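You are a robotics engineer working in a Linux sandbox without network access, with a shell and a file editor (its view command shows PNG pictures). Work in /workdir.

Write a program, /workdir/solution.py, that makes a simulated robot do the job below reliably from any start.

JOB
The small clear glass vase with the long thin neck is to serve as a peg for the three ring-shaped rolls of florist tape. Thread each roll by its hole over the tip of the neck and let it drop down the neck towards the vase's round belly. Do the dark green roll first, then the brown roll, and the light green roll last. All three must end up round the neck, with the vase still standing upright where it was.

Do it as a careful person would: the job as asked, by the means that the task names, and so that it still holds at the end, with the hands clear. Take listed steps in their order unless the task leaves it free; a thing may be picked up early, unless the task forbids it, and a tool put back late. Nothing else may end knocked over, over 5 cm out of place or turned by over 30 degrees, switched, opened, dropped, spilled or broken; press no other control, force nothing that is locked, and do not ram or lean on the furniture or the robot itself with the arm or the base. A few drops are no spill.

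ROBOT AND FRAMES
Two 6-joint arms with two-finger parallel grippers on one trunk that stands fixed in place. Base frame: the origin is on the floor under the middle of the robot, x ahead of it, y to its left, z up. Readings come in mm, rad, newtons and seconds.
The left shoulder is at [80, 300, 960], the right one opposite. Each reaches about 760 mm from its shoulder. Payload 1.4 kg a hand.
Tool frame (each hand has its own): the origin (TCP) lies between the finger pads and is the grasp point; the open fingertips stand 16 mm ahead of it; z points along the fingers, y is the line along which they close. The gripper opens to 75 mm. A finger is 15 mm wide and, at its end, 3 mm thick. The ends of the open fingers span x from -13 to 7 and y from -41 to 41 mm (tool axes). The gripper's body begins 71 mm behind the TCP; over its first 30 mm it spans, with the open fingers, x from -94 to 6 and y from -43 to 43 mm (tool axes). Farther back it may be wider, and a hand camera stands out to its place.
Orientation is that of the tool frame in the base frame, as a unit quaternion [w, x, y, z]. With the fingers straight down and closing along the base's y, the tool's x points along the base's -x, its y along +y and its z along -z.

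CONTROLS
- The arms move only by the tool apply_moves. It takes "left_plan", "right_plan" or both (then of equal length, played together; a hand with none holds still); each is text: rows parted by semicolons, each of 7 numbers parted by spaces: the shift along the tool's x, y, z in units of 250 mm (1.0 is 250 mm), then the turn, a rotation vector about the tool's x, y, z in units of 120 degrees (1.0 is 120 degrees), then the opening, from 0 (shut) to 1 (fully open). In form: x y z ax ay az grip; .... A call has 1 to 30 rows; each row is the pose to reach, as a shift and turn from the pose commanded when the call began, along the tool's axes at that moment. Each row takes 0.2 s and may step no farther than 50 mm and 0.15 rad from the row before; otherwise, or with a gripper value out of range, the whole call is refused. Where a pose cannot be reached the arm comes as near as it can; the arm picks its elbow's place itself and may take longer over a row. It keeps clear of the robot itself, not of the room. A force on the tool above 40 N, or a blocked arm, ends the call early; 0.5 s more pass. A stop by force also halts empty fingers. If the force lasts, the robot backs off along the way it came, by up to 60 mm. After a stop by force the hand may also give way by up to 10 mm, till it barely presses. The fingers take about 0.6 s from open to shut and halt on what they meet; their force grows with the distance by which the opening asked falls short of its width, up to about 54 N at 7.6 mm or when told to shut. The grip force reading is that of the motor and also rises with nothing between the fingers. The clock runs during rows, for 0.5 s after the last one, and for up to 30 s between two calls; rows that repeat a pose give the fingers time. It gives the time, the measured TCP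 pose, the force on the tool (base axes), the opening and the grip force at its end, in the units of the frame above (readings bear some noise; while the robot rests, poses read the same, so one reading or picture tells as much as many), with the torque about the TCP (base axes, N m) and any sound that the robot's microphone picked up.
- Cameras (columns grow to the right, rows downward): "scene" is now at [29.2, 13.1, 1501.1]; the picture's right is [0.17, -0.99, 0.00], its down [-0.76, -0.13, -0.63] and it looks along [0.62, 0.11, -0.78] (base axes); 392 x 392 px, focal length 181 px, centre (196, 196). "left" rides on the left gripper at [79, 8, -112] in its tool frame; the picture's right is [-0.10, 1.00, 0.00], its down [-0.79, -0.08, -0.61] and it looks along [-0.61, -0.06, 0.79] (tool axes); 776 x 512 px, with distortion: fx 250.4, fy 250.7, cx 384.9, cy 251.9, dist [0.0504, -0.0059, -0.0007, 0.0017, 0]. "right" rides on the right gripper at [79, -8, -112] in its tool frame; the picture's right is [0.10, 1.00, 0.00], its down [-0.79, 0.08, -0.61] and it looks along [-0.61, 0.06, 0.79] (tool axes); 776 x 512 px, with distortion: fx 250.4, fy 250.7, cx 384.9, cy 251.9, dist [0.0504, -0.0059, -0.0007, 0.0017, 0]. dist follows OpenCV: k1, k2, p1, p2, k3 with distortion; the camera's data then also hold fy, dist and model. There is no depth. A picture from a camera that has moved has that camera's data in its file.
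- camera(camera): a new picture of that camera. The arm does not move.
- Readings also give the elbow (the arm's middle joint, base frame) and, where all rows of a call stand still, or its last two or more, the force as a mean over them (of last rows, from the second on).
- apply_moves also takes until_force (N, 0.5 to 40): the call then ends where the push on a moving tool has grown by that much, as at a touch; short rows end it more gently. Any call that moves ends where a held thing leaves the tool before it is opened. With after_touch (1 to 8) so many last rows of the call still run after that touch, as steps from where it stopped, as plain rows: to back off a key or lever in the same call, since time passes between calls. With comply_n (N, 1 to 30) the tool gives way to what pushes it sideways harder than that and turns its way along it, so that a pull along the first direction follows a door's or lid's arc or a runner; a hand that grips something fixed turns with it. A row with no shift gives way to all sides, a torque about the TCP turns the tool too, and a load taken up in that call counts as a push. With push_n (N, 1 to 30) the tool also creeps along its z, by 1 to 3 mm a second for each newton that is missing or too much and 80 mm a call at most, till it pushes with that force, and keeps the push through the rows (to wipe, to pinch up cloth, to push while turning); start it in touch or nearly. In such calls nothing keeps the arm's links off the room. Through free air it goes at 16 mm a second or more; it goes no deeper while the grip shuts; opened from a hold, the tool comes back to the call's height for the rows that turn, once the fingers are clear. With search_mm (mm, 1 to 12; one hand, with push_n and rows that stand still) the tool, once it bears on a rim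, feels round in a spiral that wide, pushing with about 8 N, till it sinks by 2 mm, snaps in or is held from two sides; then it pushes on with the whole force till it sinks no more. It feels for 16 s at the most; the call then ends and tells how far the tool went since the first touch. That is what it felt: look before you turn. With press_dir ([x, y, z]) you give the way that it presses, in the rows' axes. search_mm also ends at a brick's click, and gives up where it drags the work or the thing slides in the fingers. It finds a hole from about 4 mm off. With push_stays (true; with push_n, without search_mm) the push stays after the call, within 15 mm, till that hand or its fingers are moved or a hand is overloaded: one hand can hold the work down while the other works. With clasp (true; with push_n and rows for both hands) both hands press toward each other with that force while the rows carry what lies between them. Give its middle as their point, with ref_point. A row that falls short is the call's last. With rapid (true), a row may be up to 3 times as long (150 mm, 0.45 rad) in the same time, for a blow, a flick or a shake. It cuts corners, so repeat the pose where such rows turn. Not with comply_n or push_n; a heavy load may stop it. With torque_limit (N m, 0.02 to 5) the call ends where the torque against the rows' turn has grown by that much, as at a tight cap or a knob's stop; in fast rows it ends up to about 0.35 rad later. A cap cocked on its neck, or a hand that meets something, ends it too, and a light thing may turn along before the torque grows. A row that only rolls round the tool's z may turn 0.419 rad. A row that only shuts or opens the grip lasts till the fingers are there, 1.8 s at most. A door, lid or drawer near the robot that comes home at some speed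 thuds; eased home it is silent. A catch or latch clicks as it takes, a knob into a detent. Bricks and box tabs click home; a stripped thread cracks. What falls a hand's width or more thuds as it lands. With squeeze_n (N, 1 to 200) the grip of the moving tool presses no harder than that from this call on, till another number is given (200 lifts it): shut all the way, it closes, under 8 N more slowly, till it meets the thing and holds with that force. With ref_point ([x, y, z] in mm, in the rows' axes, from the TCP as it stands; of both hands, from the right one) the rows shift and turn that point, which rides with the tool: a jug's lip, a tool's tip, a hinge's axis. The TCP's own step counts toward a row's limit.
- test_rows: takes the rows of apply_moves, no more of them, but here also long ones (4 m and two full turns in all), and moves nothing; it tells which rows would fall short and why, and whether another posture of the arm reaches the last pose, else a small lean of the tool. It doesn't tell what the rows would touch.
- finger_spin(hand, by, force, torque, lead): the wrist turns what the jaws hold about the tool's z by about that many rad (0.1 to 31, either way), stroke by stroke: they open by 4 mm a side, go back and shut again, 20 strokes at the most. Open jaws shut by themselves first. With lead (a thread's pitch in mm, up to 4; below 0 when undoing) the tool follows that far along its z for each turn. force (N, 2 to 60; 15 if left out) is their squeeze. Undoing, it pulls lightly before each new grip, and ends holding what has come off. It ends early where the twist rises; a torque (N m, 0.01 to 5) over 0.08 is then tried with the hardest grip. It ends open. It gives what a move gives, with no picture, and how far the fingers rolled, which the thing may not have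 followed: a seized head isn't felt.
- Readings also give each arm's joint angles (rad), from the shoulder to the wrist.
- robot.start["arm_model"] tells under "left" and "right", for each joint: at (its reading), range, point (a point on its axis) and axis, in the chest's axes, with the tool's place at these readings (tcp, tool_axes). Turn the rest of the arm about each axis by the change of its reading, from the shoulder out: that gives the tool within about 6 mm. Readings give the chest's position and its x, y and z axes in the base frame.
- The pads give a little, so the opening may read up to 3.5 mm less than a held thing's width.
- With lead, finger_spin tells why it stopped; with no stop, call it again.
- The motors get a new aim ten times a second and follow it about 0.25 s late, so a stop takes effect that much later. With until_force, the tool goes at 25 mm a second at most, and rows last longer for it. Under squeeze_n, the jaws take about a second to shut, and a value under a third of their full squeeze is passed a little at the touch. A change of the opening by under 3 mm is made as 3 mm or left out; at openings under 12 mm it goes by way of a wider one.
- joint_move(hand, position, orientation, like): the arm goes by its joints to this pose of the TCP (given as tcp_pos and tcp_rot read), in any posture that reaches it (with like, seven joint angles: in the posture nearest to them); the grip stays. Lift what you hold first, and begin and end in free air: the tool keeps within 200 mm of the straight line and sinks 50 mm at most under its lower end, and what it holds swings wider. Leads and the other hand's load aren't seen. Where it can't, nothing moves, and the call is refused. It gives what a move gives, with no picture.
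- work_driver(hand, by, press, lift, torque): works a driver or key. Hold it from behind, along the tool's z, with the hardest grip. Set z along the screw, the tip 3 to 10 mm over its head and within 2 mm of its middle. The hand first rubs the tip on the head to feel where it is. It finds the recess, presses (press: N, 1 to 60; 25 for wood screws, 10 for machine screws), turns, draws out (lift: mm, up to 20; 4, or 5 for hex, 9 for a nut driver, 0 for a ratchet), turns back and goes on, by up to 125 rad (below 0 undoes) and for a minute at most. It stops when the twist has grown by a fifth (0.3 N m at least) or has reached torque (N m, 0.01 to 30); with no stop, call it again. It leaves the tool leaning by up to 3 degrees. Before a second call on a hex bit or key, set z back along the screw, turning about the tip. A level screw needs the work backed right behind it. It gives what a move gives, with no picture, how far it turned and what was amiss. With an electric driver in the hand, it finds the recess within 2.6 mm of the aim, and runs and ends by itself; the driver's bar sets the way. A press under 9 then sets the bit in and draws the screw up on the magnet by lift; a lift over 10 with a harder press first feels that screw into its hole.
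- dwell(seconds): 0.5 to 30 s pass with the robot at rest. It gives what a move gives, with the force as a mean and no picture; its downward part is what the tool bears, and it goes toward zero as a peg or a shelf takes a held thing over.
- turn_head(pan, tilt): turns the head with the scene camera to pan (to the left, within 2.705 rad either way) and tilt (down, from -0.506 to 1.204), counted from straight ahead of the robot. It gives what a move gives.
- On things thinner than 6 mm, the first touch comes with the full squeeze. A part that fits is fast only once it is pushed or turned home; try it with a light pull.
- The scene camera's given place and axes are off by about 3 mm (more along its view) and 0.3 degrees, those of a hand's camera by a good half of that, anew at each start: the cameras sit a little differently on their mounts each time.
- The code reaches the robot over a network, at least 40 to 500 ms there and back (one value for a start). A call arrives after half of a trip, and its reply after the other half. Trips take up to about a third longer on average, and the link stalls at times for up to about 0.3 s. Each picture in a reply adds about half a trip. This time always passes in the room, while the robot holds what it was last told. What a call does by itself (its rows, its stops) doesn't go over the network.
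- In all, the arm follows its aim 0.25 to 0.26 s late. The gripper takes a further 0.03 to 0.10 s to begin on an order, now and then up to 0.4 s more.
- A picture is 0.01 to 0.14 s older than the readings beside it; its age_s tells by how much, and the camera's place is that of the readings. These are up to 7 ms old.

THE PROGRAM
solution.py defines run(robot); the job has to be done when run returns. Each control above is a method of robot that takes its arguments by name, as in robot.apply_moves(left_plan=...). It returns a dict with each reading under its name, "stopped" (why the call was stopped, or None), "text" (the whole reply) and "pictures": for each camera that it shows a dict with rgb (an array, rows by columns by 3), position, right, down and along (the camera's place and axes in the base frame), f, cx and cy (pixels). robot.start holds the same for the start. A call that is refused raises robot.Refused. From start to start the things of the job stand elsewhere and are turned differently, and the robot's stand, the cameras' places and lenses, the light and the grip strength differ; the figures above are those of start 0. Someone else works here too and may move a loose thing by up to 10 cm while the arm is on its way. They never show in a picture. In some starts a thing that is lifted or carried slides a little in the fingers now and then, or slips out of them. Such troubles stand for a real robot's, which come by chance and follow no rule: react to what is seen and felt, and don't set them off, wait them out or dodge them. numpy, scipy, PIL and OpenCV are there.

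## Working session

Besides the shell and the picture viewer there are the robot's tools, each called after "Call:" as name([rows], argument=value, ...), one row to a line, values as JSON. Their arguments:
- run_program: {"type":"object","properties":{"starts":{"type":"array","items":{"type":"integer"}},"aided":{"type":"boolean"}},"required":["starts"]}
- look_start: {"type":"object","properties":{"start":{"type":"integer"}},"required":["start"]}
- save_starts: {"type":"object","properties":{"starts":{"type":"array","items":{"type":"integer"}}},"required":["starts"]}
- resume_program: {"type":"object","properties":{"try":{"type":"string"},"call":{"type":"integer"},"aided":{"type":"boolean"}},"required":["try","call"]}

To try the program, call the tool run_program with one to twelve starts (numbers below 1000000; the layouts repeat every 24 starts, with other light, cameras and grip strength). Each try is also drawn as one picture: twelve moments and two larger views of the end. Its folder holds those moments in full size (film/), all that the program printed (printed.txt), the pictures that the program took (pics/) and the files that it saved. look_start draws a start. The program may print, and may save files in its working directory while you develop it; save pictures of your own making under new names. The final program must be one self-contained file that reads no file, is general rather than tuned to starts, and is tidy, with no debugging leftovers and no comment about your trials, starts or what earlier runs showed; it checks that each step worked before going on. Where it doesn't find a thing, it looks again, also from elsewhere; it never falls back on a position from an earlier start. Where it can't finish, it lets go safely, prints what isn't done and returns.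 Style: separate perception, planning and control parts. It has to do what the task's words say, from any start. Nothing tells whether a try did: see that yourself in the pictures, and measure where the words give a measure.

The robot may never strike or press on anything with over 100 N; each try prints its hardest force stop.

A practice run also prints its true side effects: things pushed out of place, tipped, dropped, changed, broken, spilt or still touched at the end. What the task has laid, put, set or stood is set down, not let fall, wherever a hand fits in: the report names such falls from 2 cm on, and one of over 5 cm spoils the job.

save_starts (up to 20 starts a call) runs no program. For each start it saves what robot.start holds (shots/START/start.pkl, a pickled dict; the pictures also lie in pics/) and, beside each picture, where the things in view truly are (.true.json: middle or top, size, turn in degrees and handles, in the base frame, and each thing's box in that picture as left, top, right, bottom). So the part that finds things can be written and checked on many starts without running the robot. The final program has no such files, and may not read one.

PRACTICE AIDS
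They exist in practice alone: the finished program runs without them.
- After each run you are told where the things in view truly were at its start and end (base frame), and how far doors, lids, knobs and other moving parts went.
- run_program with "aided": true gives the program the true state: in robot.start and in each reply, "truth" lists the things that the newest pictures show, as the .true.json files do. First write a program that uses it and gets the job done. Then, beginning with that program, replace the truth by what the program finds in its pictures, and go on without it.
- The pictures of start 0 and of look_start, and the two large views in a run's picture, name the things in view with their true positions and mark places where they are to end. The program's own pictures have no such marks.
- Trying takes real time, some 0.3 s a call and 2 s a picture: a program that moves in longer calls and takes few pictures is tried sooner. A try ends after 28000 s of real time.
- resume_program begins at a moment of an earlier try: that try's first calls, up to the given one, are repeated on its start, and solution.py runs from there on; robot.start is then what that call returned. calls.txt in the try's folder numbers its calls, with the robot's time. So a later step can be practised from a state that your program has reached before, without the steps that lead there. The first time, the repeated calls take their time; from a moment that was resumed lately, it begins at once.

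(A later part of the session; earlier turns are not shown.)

```bash
cd /workdir/dev; cat p0_head.py p1_geom.py p2_view.py
```

```text
"""Thread three rolls of florist tape over the neck of a glass bud vase.

One hand grips a roll across its diameter and carries it over the vase, while the camera of the
other hand watches from the side. The arms' readings are some millimetres and degrees off, so all
fine moves are steered by what the cameras measure between fingers, roll and vase.

Lengths are in mm and places in the base frame, unless a name says otherwise.
"""
import copy
from collections import namedtuple

import cv2
import numpy as np
from scipy.optimize import least_squares, lsq_linear
from scipy.spatial.transform import Rotation

# ------------------------------------------------------------------------------------------------
# What is known beforehand: the bench, the things and the gripper
# ------------------------------------------------------------------------------------------------

TABLE_Z = 760.0
ROLLS = ("dark green", "brown", "light green")
ROLL_RADIUS, HOLE_RADIUS, ROLL_THICKNESS = 34.0, 18.2, 12.0
ROLL_Z = TABLE_Z + ROLL_THICKNESS / 2

# Height over the foot and outer radius of the vase.
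VASE_PROFILE = np.array([(0, 31), (6, 34), (18, 34.5), (43, 33.5), (50, 30.5), (80, 11),
                         (92, 8.5), (120, 8), (135, 9), (150, 12)], float)
VASE_FLOOR = (9.0, 31.0)        # height and radius of the floor inside
VASE_HEIGHT = VASE_PROFILE[-1, 0]
SEAT_HEIGHT = 77.0      # middle of the lowest roll over the foot, as it rests on the belly

HANDS = ("left", "right")
SIDE = {"left": 1, "right": -1}
FULL_OPENING = 75.0
FINGERTIPS = np.array([(5.5, 39.2, 14.3), (5.5, -39.0, 13.4)])     # as the left camera sees them
LOWEST_TIP = np.array([6.5, 0.0, 15.5])     # between the fingertips' lower corners
# Balls (x, y, z, radius) that cover the left gripper and its camera.
GRIPPER = np.array([(x, side * y, z, radius) for side in (1, -1) for x, y, z, radius in
                    [(4, 39, 13, 3), (-10, 39, 13, 3), (2, 40, -3, 5), (0, 44, -22, 8), (-4, 50, -48, 13),
                     (-44, 45, -70, 25), (-44, 15, -140, 50)]] + [(79, 8, -112, 16)], float)
UP = np.array([0.0, 0.0, 1.0])


class StepFailed(Exception):
    """A step could not be done or could not be confirmed."""


# ------------------------------------------------------------------------------------------------
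# Geometry
# ------------------------------------------------------------------------------------------------

def norm(v):
    return np.linalg.norm(v, axis=-1)


def unit(v):
    v = np.asarray(v, float)
    return v / np.maximum(norm(v), 1e-9)[..., None]


def turn(vector):
    """Rotation matrix of a rotation vector."""
    angle = np.linalg.norm(vector)
    x, y, z = np.asarray(vector) / max(angle, 1e-12)
    cross = np.array([[0, -z, y], [z, 0, -x], [-y, x, 0]])
    return np.eye(3) + np.sin(angle) * cross + (1 - np.cos(angle)) * cross @ cross


def turn_vector(matrix):
    return Rotation.from_matrix(matrix).as_rotvec()


def heading(azimuth):
    """Level unit vector at an azimuth in degrees."""
    return np.array([np.cos(np.radians(azimuth)), np.sin(np.radians(azimuth)), 0.0])


def azimuth_of(v):
    return np.degrees(np.arctan2(v[1], v[0]))


def level_distance(a, b):
    return norm((np.asarray(a) - b)[..., :2])


def tool_rotation(azimuth, pitch):
    """Fingers closing level, raised by pitch degrees from straight down toward the azimuth."""
    return turn(UP * np.radians(azimuth)) @ turn([0, np.pi - np.radians(pitch), 0])


class Pose(namedtuple("Pose", "pos rot")):
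    def to_base(self, points):
        return self.pos + np.asarray(points, float) @ self.rot.T

    def to_local(self, points):
        return (np.asarray(points, float) - self.pos) @ self.rot

    def shifted(self, by):
        return Pose(self.pos + by, self.rot)

    def toward(self, other, share):
        return Pose(self.pos + share * (other.pos - self.pos),
                    turn(share * turn_vector(other.rot @ self.rot.T)) @ self.rot)


def pose_with(point, place, rot):
    """The tool's pose of orientation rot that puts a point of the tool frame at a place."""
    return Pose(place - rot @ point, rot)


class Chain:
    """Kinematics of one arm, from the model that the robot gives."""

    JOINTS = [0, 1, 3, 4, 5, 6]
    SEED = np.array([0.3, 0.6, 1.6, 0.1, 1.57, 0.0])
    STRAIGHT_ELBOW = 0.26

    def __init__(self, start, hand):
        model = start["arm_model"][hand]
        chest = Pose(np.array(start["chest position"]), np.array(start["chest axes"]).T)
        self.home = np.array(model["at"])[self.JOINTS]
        self.points = chest.to_base(np.array(model["point"])[self.JOINTS])
        self.axes = unit(np.array(model["axis"])[self.JOINTS] @ chest.rot.T)
        axes = Rotation.from_matrix(chest.rot @ np.array(model["tool_axes"]).T).as_matrix()
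        self.tool = Pose(chest.to_base(model["tcp"]), axes)
        self.low, self.high = np.array(model["range"], float)[self.JOINTS].T
        self.low[2] = self.STRAIGHT_ELBOW
        self.base = self.points[0]

    def with_tool_shift(self, shift):
        chain = copy.copy(self)
        chain.tool = Pose(self.tool.to_base(shift), self.tool.rot)
        return chain

    def forward(self, joints):
        """The tool's pose and its Jacobian (shift over turn)."""
        rot, shift, points, axes = np.eye(3), np.zeros(3), [], []
        for point, axis, angle in zip(self.points, self.axes, joints - self.home):
            points.append(rot @ point + shift)
            axes.append(rot @ axis)
            step = turn(axis * angle)
            shift, rot = shift + rot @ (point - step @ point), rot @ step
        pose = Pose(rot @ self.tool.pos + shift, rot @ self.tool.rot)
        return pose, np.hstack([np.cross(axes, pose.pos - points), axes]).T

    def inverse(self, pose, seed=SEED):
        """The joints that come nearest to a pose, and by how many mm they miss it."""
        joints, weight = np.clip(seed, self.low, self.high), np.array([1, 1, 1, 300, 300, 300])
        for _ in range(30):
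            now, jacobian = self.forward(joints)
            error = weight * np.r_[pose.pos - now.pos, turn_vector(pose.rot @ now.rot.T)]
            bounds = np.maximum(self.low - joints, -0.3), np.minimum(self.high - joints, 0.3)
            step = lsq_linear(np.vstack([jacobian * weight[:, None], 5 * np.eye(6)]), np.r_[error, np.zeros(6)],
                              bounds, "bvls").x
            joints += step
            if abs(step).max() < 1e-4:
                break
        return joints, norm(error)

    def reaches(self, pose, bend=0.3):
        """Whether a pose can be taken clear of the joints' ends, with the elbow bent by so many rad."""
        joints, miss = self.inverse(pose)
        return (miss < 0.5 and (joints > self.low + 0.1).all() and (joints < self.high - 0.1).all()
                and joints[2] > self.STRAIGHT_ELBOW + bend)

    def bearing(self, place):
        return azimuth_of(place - self.base)


# ------------------------------------------------------------------------------------------------
# Perception
# ------------------------------------------------------------------------------------------------

class View:
    """A picture with its camera's lens and pose (x right, y down, z along the view)."""

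    def __init__(self, picture):
        self.image = picture["rgb"].astype(np.float32)
        axes = np.array([picture["right"], picture["down"], picture["along"]]).T
        self.pose = Pose(np.array(picture["position"], float), Rotation.from_matrix(axes).as_matrix())
        self.focal = np.array([picture["f"], picture.get("fy", picture["f"])])
        self.centre = np.array([picture["cx"], picture["cy"]]) - 0.5
        self.lens = np.array(picture.get("dist", np.zeros(5)), float)

    def placed(self, pose):
        view = copy.copy(self)
        view.pose = pose
        return view

    def project(self, points):
        local = self.pose.to_local(points)
        depth = np.maximum(local[..., 2], 1e-3)
        x, y = local[..., 0] / depth, local[..., 1] / depth
        k1, k2, p1, p2, k3 = self.lens
        r2 = np.minimum(x * x + y * y, 4.5)
        gain = 1 + r2 * (k1 + r2 * (k2 + r2 * k3))
        bent = np.stack([x * gain + 2 * p1 * x * y + p2 * (r2 + 2 * x * x),
                         y * gain + 2 * p2 * x * y + p1 * (r2 + 2 * y * y)], -1)
        return np.clip(bent * self.focal + self.centre, -9999, 9999)

    def holds(self, pixels):
        height, width = self.image.shape[:2]
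        return ((pixels > 1) & (pixels < [width - 2, height - 2])).all(-1)

    def sample(self, pixels, image=None):
        """Colours, or the values of another image of this view, at a table of pixels."""
        return cv2.remap(self.image if image is None else image, pixels.astype(np.float32), None,
                         cv2.INTER_LINEAR, borderMode=cv2.BORDER_REPLICATE)


Fit = namedtuple("Fit", "value covariance support")


def fit_outline(view, outline, respond, start, spread, rounds=3):
    """Fit the parameters of a model to the edges of a picture.

    outline(parameters) gives points on the model's edges and their 3D tangents; respond(colours,
    across) rates, along a line across each point, how well the picture shows such an edge.
    The parameters are first searched for within their spread, then refined by least squares.
    The support is the mean rating where the edges come to lie.
    """
    start, spread = np.asarray(start, float), np.asarray(spread, float)
    random = np.random.default_rng(0)
    found = np.zeros(len(start))
    for round_number in range(rounds):
        value = start + found * spread
        points, tangents = outline(value)
        pixels = view.project(points)
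        across = unit((view.project(points + 0.1 * tangents) - pixels)[:, ::-1] * [1, -1])
        slope = np.stack([((view.project(outline(value + 0.01 * change)[0]) - pixels) * across).sum(1) * 100
                          for change in np.diag(spread)], 1)
        scale = 1.0 if round_number == 0 else 0.3
        reach = int(np.clip(2.5 * scale * np.percentile(norm(slope), 80), 5, 45))
        steps = np.arange(-2 * reach, 2 * reach + 1) / 2
        lines = pixels[:, None] + steps[:, None] * across[:, None]
        colours = view.sample(lines)
        rating = (respond(colours, across) * view.holds(lines)).astype(np.float32)
        rating[:, :4] = rating[:, -4:] = 0
        shift = np.zeros(len(start))
        if round_number < rounds - 1:
            shift = search_shift(rating, slope, found, scale, random)
        shift, covariance = refine_shift(rating, steps, slope, found, shift)
        found = found + shift
    at = np.clip(np.rint(2 * (slope @ shift + reach)).astype(int), 0, len(steps) - 1)
    support = cv2.dilate(rating, np.ones((1, 3)))[np.arange(len(at)), at]
    return Fit(start + found * spread, covariance * np.outer(spread, spread), support)


def search_shift(rating, slope, found, scale, random):
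    """The change of parameters that gathers the best ratings, by a narrowing random search."""
    useful = rating.max(1) > 0
    rating, slope = rating[useful], slope[useful].astype(np.float32)
    if not useful.any():
        return np.zeros(len(found))
    trials = random.normal(size=(3000, len(found))) * scale
    for blur in (3.0, 2.0, 1.5, 1.0, 0.7):
        table = cv2.GaussianBlur(rating, (0, 1), 2 * blur)
        at = np.rint(2 * trials.astype(np.float32) @ slope.T).astype(int) + table.shape[1] // 2
        score = table[np.arange(len(table)), np.clip(at, 0, table.shape[1] - 1)].sum(1)
        score *= 1 - 0.015 * ((trials + found) ** 2).sum(1)
        best = trials[np.argsort(-score)[:40]]
        scatter = np.linalg.inv(slope.T @ slope / len(slope) / blur ** 2 + np.eye(len(found)) * 4) / len(found)
        jitter = random.multivariate_normal(np.zeros(len(found)), scatter, 1200)
        trials = np.vstack([best, best[random.integers(0, 40, 1200)] + jitter])
    return best[0]


def refine_shift(rating, steps, slope, found, shift):
    """Pull the parameters to the nearest peaks of the ratings; also gives their covariance."""
    for width in (1.5, 1.2, 1.0, 1.0, 1.0, 1.0):
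        gap = steps - (slope @ shift)[:, None]
        near = rating ** 2 * np.exp(-0.5 * (gap / width) ** 2)
        pull = (near * gap).sum(1) / (near.sum(1) + 1e-6)
        weight = np.sqrt(near.max(1))
        information = slope.T @ (slope * weight[:, None]) + np.eye(len(shift))
        shift = shift + np.linalg.solve(information, 1.5 * slope.T @ (weight * pull) - (found + shift))
    return shift, np.linalg.inv(information)


def change_across(values, span=2):
    """Difference between the samples a span ahead and a span behind, along each line."""
    return np.roll(values, -span, 1) - np.roll(values, span, 1)


def saturate(values, half):
    """Maps 0 to 0, half to one half and large values toward 1."""
    values = np.maximum(values, 0)
    return values / (values + half)
```

```bash
cd /workdir/dev; cat p2b_things.py p2c_vase.py p3_world.py
```

```text
def locate_camera(view, mount, hand):
    """Where a hand's camera really sits in the tool frame, from the open fingers' dark tips
    before a wall; None if they don't show clearly."""
    view, tips = view.placed(mount), FINGERTIPS * [1, SIDE[hand], 1]
    window = np.dstack(np.meshgrid(*[np.arange(-12, 12, 0.25)] * 2))
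    seen = []
    for pixels in view.project(tips)[:, None, None] + window:
        brightness = view.sample(pixels).mean(2)
        dark = brightness < (np.median(brightness[:8]) + brightness.min()) / 2
        blobs = cv2.connectedComponents(dark.astype(np.uint8))[1]
        finger = dark & (blobs == blobs[-1, brightness[-1].argmin()])
        top = finger.any(1).argmax()
        if top == 0:
            return None
        seen.append(pixels[top:top + 10][finger[top:top + 10]].mean(0))
    fit = least_squares(lambda shift: np.r_[(view.project(tips - shift) - seen).ravel(), shift / 8], np.zeros(3))
    return mount.shifted(fit.x) if abs(fit.fun).max() < 1 else None


def tape_colour(colours, name):
    """How strongly colours lean toward a roll's tape, whatever their brightness."""
    red, green, blue = colours[..., 0], colours[..., 1], colours[..., 2]
    lean = 1.3 * red - green - 0.3 * blue if name == "brown" else green - 0.3 * red - 0.7 * blue
    return lean / (colours.mean(-1) + 30)


# A sighting is believed if its clarity, the support of the fit over the least that counts, is above 1.
Sighting = namedtuple("Sighting", "centre normal covariance clarity")
LEAST_ROLL_SUPPORT, LEAST_VASE_SUPPORT = 0.22, 0.3


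def leaning(normal, lean):
    """The turn that tips a nearly upright normal toward x and y by the two angles of lean."""
    return turn(np.cross(normal, [*lean, 0]))


def sighting_of(fit, view, normal, clarity):
    """A fitted centre and lean, with the doubt that a distance judged from a size leaves."""
    sight_line = np.r_[fit.value[:3] - view.pose.pos, 0, 0]
    return Sighting(fit.value[:3], leaning(normal, fit.value[3:]) @ normal,
                    fit.covariance + np.outer(sight_line, sight_line) * 0.01 ** 2, clarity)


def roll_edges(normal, to_eye):
    """Edges of a roll round its centre: points, tangents, the way off the tape, and their kinds."""
    toward = unit(to_eye - (to_eye @ normal) * normal)
    aside = np.cross(normal, toward)
    angles = np.linspace(0, 2 * np.pi, 60, endpoint=False)[:, None]
    outward = np.cos(angles) * toward + np.sin(angles) * aside
    along, edges = np.cross(normal, outward), []
    for face in (normal, -normal):
        rim = ROLL_RADIUS * outward + ROLL_THICKNESS / 2 * face
        hole = HOLE_RADIUS * outward + ROLL_THICKNESS / 2 * face
        face_seen, wall_seen = unit(to_eye - rim) @ face, (unit(to_eye - rim) * outward).sum(1)
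        for kind, shown, points, away in [("border", face_seen * wall_seen < 0, rim, outward + face),
                                          ("crease", (face_seen > 0.05) & (wall_seen > 0.1), rim, outward),
                                          ("hole", face_seen > 0.25, hole, -outward)]:
            edges += [(*edge, kind) for edge in zip(points[shown], along[shown], away[shown])]
    cosine = ROLL_RADIUS / (to_eye @ toward)
    if cosine < 0.5:
        for side in (1, -1):
            flank = cosine * toward + side * np.sqrt(1 - cosine ** 2) * aside
            edges += [(ROLL_RADIUS * flank + level * normal, normal, flank, "border") for level in range(-4, 5)]
    return [np.array(column) for column in zip(*edges)]


def fit_roll(view, name, centre, normal, spread, lean_spread):
    """The pose of a roll near an expected one; spreads in mm and rad."""
    points, tangents, away, kinds = roll_edges(normal, view.pose.pos - centre)
    away = view.project(centre + points + 0.1 * away) - view.project(centre + points)

    def outline(value):
        rot = leaning(normal, value[3:])
        return value[:3] + points @ rot.T, tangents @ rot.T

    def respond(colours, across):
        sign = np.sign((away * across).sum(1))[:, None]
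        tape = tape_colour(colours, name)
        likeness = {"border": -sign * change_across(tape, 4) / 0.12,
                    "crease": np.minimum(np.roll(tape, 4, 1), np.roll(tape, -4, 1)) / 0.15,
                    "hole": -sign * change_across(colours.mean(2)) / 10}
        fitting = sum((kinds == kind)[:, None] * np.clip(value, 0, 1) for kind, value in likeness.items())
        return saturate(norm(change_across(colours)), 40) * fitting * np.where(kinds == "border", 1, 0.7)[:, None]

    fit = fit_outline(view, outline, respond, [*centre, 0, 0], [*np.broadcast_to(spread, 3), lean_spread, lean_spread])
    return sighting_of(fit, view, normal, fit.support[kinds == "border"].mean() / LEAST_ROLL_SUPPORT)


Spot = namedtuple("Spot", "place hue lightness score")
SEARCH_X, SEARCH_Y = np.arange(320.0, 860, 2), np.arange(-460.0, 460, 2)


def spot_rolls(view):
    """Places and colours of the bright rings of a roll's size that lie on the bench."""
    x, y = np.meshgrid(SEARCH_X, SEARCH_Y, indexing="ij")
    plane = np.dstack([x, y, np.full_like(x, TABLE_Z + ROLL_THICKNESS)])
    pixels = view.project(plane)
    colours = view.sample(pixels) * view.holds(pixels)[..., None]
    brightness = cv2.GaussianBlur(np.log(colours[..., :2].max(2) + 25), (0, 0), 1.5)

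    def at(radius, angle):
        return np.roll(brightness, np.rint(-radius / 2 * heading(angle)[:2]).astype(int), (0, 1))

    contrast = np.sort([at(26, angle) - np.maximum(at(45, angle), at(5, angle))
                        for angle in range(0, 360, 30)], axis=0)
    score = contrast[1:6].mean(0)
    spots = []
    for i, j in np.argwhere((score == cv2.dilate(score, np.ones((25, 25)))) & (score > 0.4)):
        distance = level_distance(plane, plane[i, j])
        red, green, blue = np.median(colours[(distance > 22) & (distance < 30)], axis=0)
        bench = np.median(colours[(distance > 50) & (distance < 110), 1])
        hue = np.degrees(np.arctan2(np.sqrt(3) * (green - blue), 2 * red - green - blue))
        spots.append(Spot(np.array([x[i, j], y[i, j], ROLL_Z]), hue, green / max(bench, 1), score[i, j]))
    return spots


def name_rolls(spots, names):
    """The places of the named rolls among the spots. Two greens are told apart by their lightness,
    so neither is named unless both are seen."""
    spots = sorted(spots, key=lambda spot: -spot.score)
    browns = [spot for spot in spots if 5 < spot.hue < 48]
    wanted = [name for name in names if name != "brown"]
    greens = sorted([spot for spot in spots if 55 < spot.hue < 140][:len(wanted)], key=lambda spot: spot.lightness)
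    places = {name: spot.place for name, spot in zip(wanted, greens) if len(greens) == len(wanted)}
    if browns and "brown" in names:
        places["brown"] = browns[0].place
    return places


def vase_edges(foot, eye, rolls):
    """Points and tangents of the edges that an eye sees of vases at these feet, with so many rolls on."""
    foot = np.asarray(foot, float)[..., None, :]
    toward = unit((eye - foot) * [1, 1, 0])
    aside = np.cross(UP, toward)
    height = np.linspace(10, VASE_HEIGHT - 4, 32)
    if rolls:
        height = height[(height < SEAT_HEIGHT - 30) | (height > SEAT_HEIGHT + rolls * ROLL_THICKNESS + 5)]
    height, side = np.tile(height, 2), np.repeat([1, -1], len(height))
    radius = np.interp(height, *VASE_PROFILE.T)
    slope = (np.interp(height + 2, *VASE_PROFILE.T) - np.interp(height - 2, *VASE_PROFILE.T)) / 4
    cosine = np.clip((radius + slope * (eye[2] - foot[..., 2] - height)) / level_distance(eye, foot), -0.95, 0.95)
    outward = cosine[..., None] * toward + (side * np.sqrt(1 - cosine ** 2))[..., None] * aside
    points = [foot + radius[:, None] * outward + height[:, None] * UP]
    tangents = [slope[:, None] * outward + UP]
    for (level, size), count in ((VASE_FLOOR, 32), (VASE_PROFILE[-1], 16)):
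        angles = np.linspace(0, 2 * np.pi, count, endpoint=False)[:, None]
        outward = np.cos(angles) * toward + np.sin(angles) * aside
        points.append(foot + size * outward + level * UP)
        tangents.append(np.cross(UP, outward))
    return np.concatenate(points, -2), np.concatenate(tangents, -2)


def grain_along(view, points, tangents):
    """For each outline, how well the picture's edges run along its visible points (-1 to 1)."""
    levels = cv2.GaussianBlur(np.log(view.image + 20), (0, 0), 0.8)
    gx, gy = (cv2.Sobel(levels, cv2.CV_32F, *order) for order in ((1, 0), (0, 1)))
    tensor = cv2.GaussianBlur(np.dstack([(gy * gy - gx * gx).sum(2), -2 * (gx * gy).sum(2),
                                         (gx * gx + gy * gy).sum(2)]), (0, 0), 1.2)
    grain = tensor[..., :2] / (tensor[..., 2:] + 2 * np.percentile(tensor[..., 2], 40) + 1e-9)
    pixels = view.project(points)
    x, y = np.moveaxis(unit(view.project(points + 0.1 * tangents) - pixels), -1, 0)
    found, shown = view.sample(pixels, grain), view.holds(pixels)
    agreement = (x * x - y * y) * found[..., 0] + 2 * x * y * found[..., 1]
    return (agreement * shown).sum(-1) / np.maximum(shown.sum(-1), 40)


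def spot_vase(views, rolls):
    """The place of the lip of the upright vase whose outline suits these views best."""
    x, y = np.meshgrid(np.arange(480.0, 870, 3), np.arange(-300.0, 330, 3), indexing="ij")
    feet = np.stack([x.ravel(), y.ravel(), np.full(x.size, TABLE_Z)], 1)
    score = 0
    for view in views:
        rating = grain_along(view, *vase_edges(feet, view.pose.pos, rolls)).reshape(x.shape)
        score = score + cv2.GaussianBlur(cv2.dilate(rating, np.ones((3, 3))), (0, 0), 0.7)
    return feet[score.argmax()] + VASE_HEIGHT * UP


def fit_vase(view, rolls, lip, spread, lean_spread):
    """The pose of the vase's lip near an expected place; spreads in mm and rad."""
    points, tangents = vase_edges(lip - VASE_HEIGHT * UP, view.pose.pos, rolls)

    def outline(value):
        return value[:3] + (points - lip) @ leaning(UP, value[3:]).T, tangents

    def respond(colours, _across):
        return saturate(norm(change_across(np.log(colours + 20))), 0.15)

    fit = fit_outline(view, outline, respond, [*lip, 0, 0], [*np.broadcast_to(spread, 3), lean_spread, lean_spread])
    support = grain_along(view, outline(fit.value)[0][None], tangents)[0]
    return sighting_of(fit, view, UP, support / LEAST_VASE_SUPPORT)


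def lines_up_with_neck(view, place, lip):
    """Whether a ring that seems to lie at a place on the bench may in fact be round the vase's neck."""
    heights = SEAT_HEIGHT + ROLL_THICKNESS * np.arange(-1, len(ROLLS))[:, None]
    return level_distance(place + heights / (view.pose.pos[2] - ROLL_Z) * (view.pose.pos - place), lip).min() < 28


def fuse(estimates):
    """The mean of (value, covariance) pairs, weighted by their certainty."""
    weights = [np.linalg.inv(covariance) for _, covariance in estimates]
    return np.linalg.solve(sum(weights), sum(weight @ value for weight, (value, _) in zip(weights, estimates)))


class World:
    """What is believed about the things, with a Kalman filter over their places and both arms' errors.

    An arm's errors are an offset of each joint and a sag of the three joints that bear its weight,
    in rad, and a shift of the tool.
    """

    ERROR_MEAN = np.r_[np.array([0, 6, -7, 20, 7, 0, 8, -12, 19]) / 1000, -1, 0, -3]
    ERROR_SPREAD = np.r_[np.array([12, 14, 10, 38, 25, 45, 6, 6, 11]) / 1000, 4, 5, 5.5]
    WOBBLE = np.array([1.5, 2, 2.5, 4, 4, 4]) / 1000        # what these leave unexplained, rad

    def __init__(self):
        self.on_bench, self.threaded, self.vase_known = [], [], False
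        self.slot = {hand: slice(12 * i, 12 * i + 12) for i, hand in enumerate(HANDS)}
        self.slot.update({name: slice(24 + 2 * i, 26 + 2 * i) for i, name in enumerate(ROLLS + ("vase",))})
        self.state = np.r_[self.ERROR_MEAN, self.ERROR_MEAN, np.zeros(8)]
        self.doubt()

    def doubt(self):
        """Keep the estimates, but be as ready to change them as at the start."""
        self.covariance = np.diag(np.r_[self.ERROR_SPREAD, self.ERROR_SPREAD, np.full(8, 10)] ** 2)
        self.vase_known = False

    @staticmethod
    def error_basis(jacobian):
        return np.hstack([np.eye(6), np.diag(jacobian[2] / -500)[:, 1:4]])

    def joint_errors(self, hand, jacobian):
        return self.error_basis(jacobian) @ self.state[self.slot[hand]][:9]

    def tool_shift(self, hand):
        return self.state[self.slot[hand]][9:]

    def place(self, name):
        """The middle of a lying roll, or of the vase's lip."""
        return np.r_[self.state[self.slot[name]], TABLE_Z + VASE_HEIGHT if name == "vase" else ROLL_Z]

    def put(self, name, place, spread):
        slot = self.slot[name]
        self.state[slot] = place[:2]
        self.covariance[slot] = self.covariance[:, slot] = 0
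        self.covariance[slot, slot] = np.eye(2) * spread ** 2

    def obstacles(self, without=None):
        """Top centre and radius of the things on the bench; a vase that has been lost gets a wide berth."""
        rolls = [(self.place(name) + ROLL_THICKNESS / 2 * UP, ROLL_RADIUS) for name in self.on_bench if name != without]
        return rolls + [(self.place("vase"), VASE_PROFILE[:, 1].max() + (3 if self.vase_known else 100))]

    def sensitivity(self, arm, name):
        """How a sighting's place and lean depend on the state, and their scatter beyond that."""
        pose, jacobian = arm.chain.forward(arm.true_joints)
        turns = jacobian[3:].T
        by_joint = np.vstack([jacobian[:3] + np.cross(turns, self.place(name) - pose.pos).T,
                              np.cross(turns, UP).T[:2]])
        by_state = np.zeros((5, len(self.state)))
        by_state[:, self.slot[arm.hand]] = -np.hstack([by_joint @ self.error_basis(jacobian), np.eye(5, 3) @ pose.rot])
        by_state[:2, self.slot[name]] = np.eye(2)
        lean = 0.02 if name == "vase" else 0.005
        return by_state, by_joint * self.WOBBLE ** 2 @ by_joint.T + np.diag([0.7, 0.7, 0.7, lean, lean]) ** 2

    def spread(self, arm, name):
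        """How far from its believed place and lean an arm may see a thing."""
        by_state, scatter = self.sensitivity(arm, name)
        return np.sqrt(np.diag(by_state @ self.covariance @ by_state.T + scatter))

    def learn(self, arm, name, sighting):
        """Take in a sighting of an upright thing; False if it doesn't agree with what is known."""
        by_state, scatter = self.sensitivity(arm, name)
        gap = np.r_[sighting.centre - self.place(name), sighting.normal[:2]]
        weight = np.linalg.inv(by_state @ self.covariance @ by_state.T + scatter + sighting.covariance)
        if gap @ weight @ gap > 40:
            return False
        gain = self.covariance @ by_state.T @ weight
        self.state += gain @ gap
        self.covariance -= gain @ by_state @ self.covariance
        return True
```

```bash
cd /workdir/dev; cat p3b_plan.py p4_arm.py
```

```text
# ------------------------------------------------------------------------------------------------
# Planning
# ------------------------------------------------------------------------------------------------

TRAVEL_Z = TABLE_Z + VASE_HEIGHT + 70
GRASP_PITCH = 50.0      # any flatter and the camera under the gripper would touch the bench
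MOST_TILT = 30.0        # of a roll as it passes the lip, degrees
HOVER = 27.0            # of a roll's centre over the lip


def ahead_of(rot):
    """The level direction in which the fingers point."""
    return unit(rot[:, 2] * [1, 1, 0])


def posture(hand, place, azimuth, pitch):
    """A pose given for the left hand, mirrored for the right one."""
    return Pose(np.array(place, float) * [1, SIDE[hand], 1], tool_rotation(azimuth * SIDE[hand], pitch))


def parking_pose(hand, swing=0):
    """Out of the way of the other arm and of the scene camera, with the fingers before a wall."""
    return posture(hand, (340, 500, 1020), 40 + swing, 66)


def survey_poses(hand):
    """Poses from which a hand's camera overlooks the near part of the bench."""
    return [posture(hand, (410, 150, 970), -30, 16), posture(hand, (470, 130, 960), -30, 32)]


def search_poses(hand):
    """Poses from which a hand's camera looks toward the far part of the bench."""
    return [posture(hand, (500, 140, 970), -30, 42), posture(hand, (560, 230, 975), -45, 42),
            posture(hand, (540, 40, 975), -10, 42)]


def raised(chain, pose):
    """The pose at travelling height, drawn back as far as the reach demands."""
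    high = pose.shifted(max(TRAVEL_Z - pose.pos[2], 0) * UP)
    for back in range(0, 200, 10):
        if chain.reaches(high.shifted(-back * ahead_of(pose.rot))):
            return high.shifted(-back * ahead_of(pose.rot))
    return high


def clearance(hand, poses, obstacles):
    """The least gap between a gripper and obstacles, which are given as (top centre, radius)."""
    points = np.array([pose.to_base(GRIPPER[:, :3] * [1, SIDE[hand], 1]) for pose in poses])
    return min((np.maximum(level_distance(points, top) - radius, points[..., 2] - top[2]) - GRIPPER[:, 3]).min()
               for top, radius in obstacles)


Grasp = namedtuple("Grasp", "high low grip")


def grasp_at(place, rot):
    """The fingers slide in from behind a lying roll, until it is between their tips."""
    ahead = ahead_of(rot)
    grip = pose_with(LOWEST_TIP, place + 2 * ahead - 4.5 * UP, rot)
    return Grasp(grip.shifted(75 * UP - 40 * ahead), grip.shifted(13 * UP - 28 * ahead), grip)


def plan_grasp(chain, hand, place, obstacles):
    """The tool's orientation for gripping a roll at a place, or None if there is none."""
    for margin in (8, 2):
        for pitch in (GRASP_PITCH, 44, 36, 26):
            for swing in sorted(range(-60, 61, 10), key=abs):
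                rot = tool_rotation(chain.bearing(place) + swing, pitch)
                grasp = grasp_at(place, rot)
                poses = [*grasp, raised(chain, grasp.grip)] if chain.reaches(grasp.grip) else []
                if poses and clearance(hand, poses, obstacles) > margin and all(map(chain.reaches, poses)):
                    return rot
    return None


Held = namedtuple("Held", "centre normal")      # a roll in the tool frame


def held_after(rot):
    """How a roll sits in the hand that gripped it with this orientation."""
    grip = grasp_at(np.zeros(3), rot).grip
    return Held(grip.to_local(np.zeros(3)), UP @ rot)


def level_pitch(held):
    """The tool's pitch at which a held roll is level."""
    return np.degrees(np.arctan2(-held.normal[0], -held.normal[2]))


def tilt_of(held, rot):
    return np.degrees(np.arccos(min((rot @ held.normal)[2], 1)))


def hover_offset(held, rot):
    """From the lip to a roll that hovers with its hole facing the lip."""
    return HOVER * (rot @ held.normal)


def reaches_neck(chain, held, lip, rot):
    places = [lip + hover_offset(held, rot), lip, lip - 65 * UP]
    return all(chain.reaches(pose_with(held.centre, place, rot)) for place in places)


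def plan_threading(chain, held, lip):
    """The orientation that takes a held roll over the lip, and the roll's tilt in degrees.

    The arm reaches the farther the flatter its fingers point. The roll is tilted as little as
    leaves some reach to spare, and the more it has to be tilted, the less is spared."""
    for tilt in np.arange(0, MOST_TILT + 1, 2):
        rot = tool_rotation(chain.bearing(lip), level_pitch(held) + tilt)
        if reaches_neck(chain, held, lip + max(15 - 0.6 * tilt, 4) * ahead_of(rot), rot):
            return rot, tilt
    return None, np.inf


def resting(held, place, rot):
    """The pose in which a held roll, or else the fingertips, just touch the bench at a place."""
    pose = pose_with(held.centre, place, rot)
    normal = rot @ held.normal
    rim = place[2] - ROLL_RADIUS * norm(normal[:2]) - ROLL_THICKNESS / 2 * abs(normal[2])
    return pose.shifted((TABLE_Z - min(rim, pose.to_base(LOWEST_TIP)[2])) * UP)


def plan_view(chain, mount, lip, azimuths, lane=None):
    """A pose from which a hand's camera sees the whole vase, beside the lane of the other hand,
    or None if there is none."""
    for distance in (260, 285, 310, 340, 380):
        for azimuth in azimuths:
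            rot = tool_rotation(azimuth, 47)
            pose = pose_with(mount.pos, lip - distance * heading(azimuth) + 75 * UP, rot)
            points = pose.to_base(GRIPPER[:, :3])
            beside = lane is None or (abs((points - lip) @ np.cross(UP, lane)) - GRIPPER[:, 3]).min() > 92
            if beside and chain.reaches(pose):
                return pose
    return None


def plan_relay(giver, taker, obstacles):
    """A free place where one arm can lay a roll down for another, and the giver's orientation."""
    def room(place):
        return min(level_distance(place, top) - radius for top, radius in obstacles)

    places = [np.array([x, y, ROLL_Z]) for x in range(420, 581, 20) for y in range(-200, 201, 20)]
    for place in sorted(places, key=lambda place: level_distance(place, [500, 0, 0]) / 4 - min(room(place), 110)):
        if room(place) > ROLL_RADIUS + 15 and plan_grasp(taker.chain, taker.hand, place, obstacles) is not None:
            rot = plan_grasp(giver.chain, giver.hand, place, obstacles)
            if rot is not None:
                return place, rot
    raise StepFailed("there is no free place to lay it down")


# ------------------------------------------------------------------------------------------------
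# Control
# ------------------------------------------------------------------------------------------------

def eased(path):
    """The rows of a path after its first point, spaced so that the soft arm isn't set swinging."""
    rows = int(1.3 * (len(path) - 1)) + 1
    at = (len(path) - 1) * (1 - np.cos(np.pi * np.arange(1, rows + 1) / rows)) / 2
    return list(np.array([np.interp(at, np.arange(len(path)), values) for values in np.transpose(path)]).T)


class Arm:
    """Moves one arm to true poses, allowing for its joints' friction and its reading errors."""

    PLAY = np.array([2.5, 12, 6.5, 4.5, 3, 3]) / 1000       # how far a joint trails its command, rad
    GRIP_WIDTH = 2 * ROLL_RADIUS - 12       # asked of the fingers, so that they can't shut on the neck
    SQUEEZE = 30.0                          # N

    def __init__(self, robot, hand, world):
        self.robot, self.hand, self.world = robot, hand, world
        self.model = Chain(robot.start, hand)
        self.take_readings(robot.start)
        self.command = self.joints.copy()
        self.droop = np.zeros(6)
        self.opening = FULL_OPENING
        self.held = None
        picture = View(robot.start["pictures"][hand]).pose
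        read = self.model.forward(self.joints)[0]
        self.mount = self.given_mount = Pose(read.to_local(picture.pos), read.rot.T @ picture.rot)

    def take_readings(self, reply):
        w, x, y, z = reply[self.hand + "_tcp_rot"]
        read = Pose(np.array(reply[self.hand + "_tcp_pos"], float), Rotation.from_quat([x, y, z, w]).as_matrix())
        self.joints = self.model.inverse(read, np.array(reply[self.hand + "_joint angles"])[Chain.JOINTS])[0]
        self.width = reply[self.hand + "_grip_width"]

    def errors(self, joints):
        return self.world.joint_errors(self.hand, self.model.forward(joints)[1])

    @property
    def chain(self):
        """The kinematics that hold for the true joint angles."""
        return self.model.with_tool_shift(self.world.tool_shift(self.hand))

    @property
    def true_joints(self):
        return self.joints + self.errors(self.joints)

    @property
    def pose(self):
        return self.chain.forward(self.true_joints)[0]

    @property
    def camera_pose(self):
        pose = self.pose
        return Pose(pose.to_base(self.mount.pos), pose.rot @ self.mount.rot)

    @property
    def roll(self):
        """Centre and normal of the held roll."""
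        pose = self.pose
        return pose.to_base(self.held.centre), pose.rot @ self.held.normal

    @property
    def grips_roll(self):
        return self.opening < FULL_OPENING and -6 < self.width - 2 * ROLL_RADIUS < 2

    def look(self):
        """A picture of the hand's camera at rest, placed where the camera is believed to be."""
        for _ in range(3):
            view = View(self.robot.camera(camera=self.hand)["pictures"][self.hand])
            if norm(view.pose.pos - self.model.forward(self.joints)[0].to_base(self.given_mount.pos)) < 1.6:
                break
            self.take_readings(self.robot.dwell(seconds=0.5))
        return view.placed(self.camera_pose)

    def travel(self, pose):
        """Swing to a pose by the joints, through free air."""
        start, goal = self.true_joints, self.chain.inverse(pose)[0]
        if abs(goal - start).max() > 0.02:
            self.follow(np.linspace(start, goal, int(abs(goal - start).max() / 0.09) + 2)[1:])

    def move(self, *poses, step=30.0):
        """Go through the poses in straight lines, step mm a row."""
        chain, joints, last, path = self.chain, self.true_joints, self.pose, []
        for pose in poses:
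            if not chain.reaches(pose, bend=0.1):
                raise StepFailed(f"the {self.hand} arm doesn't reach far enough")
            rows = int(max(norm(pose.pos - last.pos) / step, norm(turn_vector(pose.rot @ last.rot.T)) / 0.08)) + 1
            for share in np.arange(1, rows + 1) / rows:
                joints = chain.inverse(last.toward(pose, share), joints)[0]
                path.append(joints)
            last = pose
        self.follow(path)

    def settle(self, pose, slack, axis=UP, step=8.0):
        """Go to a pose and trim the command until the tool is on the axis through it, and within
        the slack along that axis."""
        for _ in range(5):
            self.move(pose, step=step)
            miss = self.pose.pos - pose.pos
            if norm(np.cross(miss, axis)) < 1.5 and abs(miss @ axis) < slack:
                break

    def rise(self):
        if self.pose.pos[2] < TRAVEL_Z - 30:
            self.move(raised(self.chain, self.pose))

    def park(self):
        self.rise()
        self.travel(parking_pose(self.hand))

    def follow(self, path):
        """Lead each joint along a path of true angles by as much as it trails."""
        commands, lead, before = [], self.command - self.joints - self.droop, self.joints
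        for angles in path:
            joints = angles - self.errors(angles)
            lead = np.where(abs(joints - before) > 0.001, np.sign(joints - before) * self.PLAY, lead)
            commands.append(np.clip(joints + self.droop + lead, self.model.low + 0.04, self.model.high - 0.04))
            before = joints
        moved = abs(joints - self.joints) > 0.001
        self.send(eased([self.command] + commands) + commands[-1:])
        self.droop += 0.2 * moved * np.clip(joints - self.joints, -0.01, 0.01)

    def grip(self):
        self.opening = self.GRIP_WIDTH
        self.send([self.command] * 6, squeeze_n=self.SQUEEZE)

    def release(self):
        self.opening, self.held = FULL_OPENING, None
        self.send([self.command] * 4)

    def send(self, commands, **options):
        """Play joint commands as rows of apply_moves."""
        rows = []
        for before, joints in zip([self.command] + commands, commands):
            a, b = self.model.forward(before)[0], self.model.forward(joints)[0]
            parts = int(max(norm(b.pos - a.pos) / 46, norm(turn_vector(b.rot @ a.rot.T)) / 0.13)) + 1
            rows += list(np.linspace(before, joints, parts + 1)[1:])
        for first in range(0, len(rows), 30):
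            origin, lines = self.model.forward(self.command)[0], []
            for joints in rows[first:first + 30]:
                pose = self.model.forward(joints)[0]
                numbers = [*origin.to_local(pose.pos) / 250,
                           *turn_vector(origin.rot.T @ pose.rot) / np.radians(120), self.opening / FULL_OPENING]
                lines.append(" ".join(f"{number:.6f}" for number in numbers))
            try:
                reply = self.robot.apply_moves(**{self.hand + "_plan": "; ".join(lines)}, **options)
            except self.robot.Refused as refusal:
                raise StepFailed(f"a move of the {self.hand} arm was refused: {refusal}") from None
            self.take_readings(reply)
            if reply["stopped"] or "out of reach" in reply["text"]:
                self.command = self.joints.copy()
                raise StepFailed(f"the {self.hand} arm stopped: {reply['stopped'] or 'out of reach'}")
            self.command = joints
```

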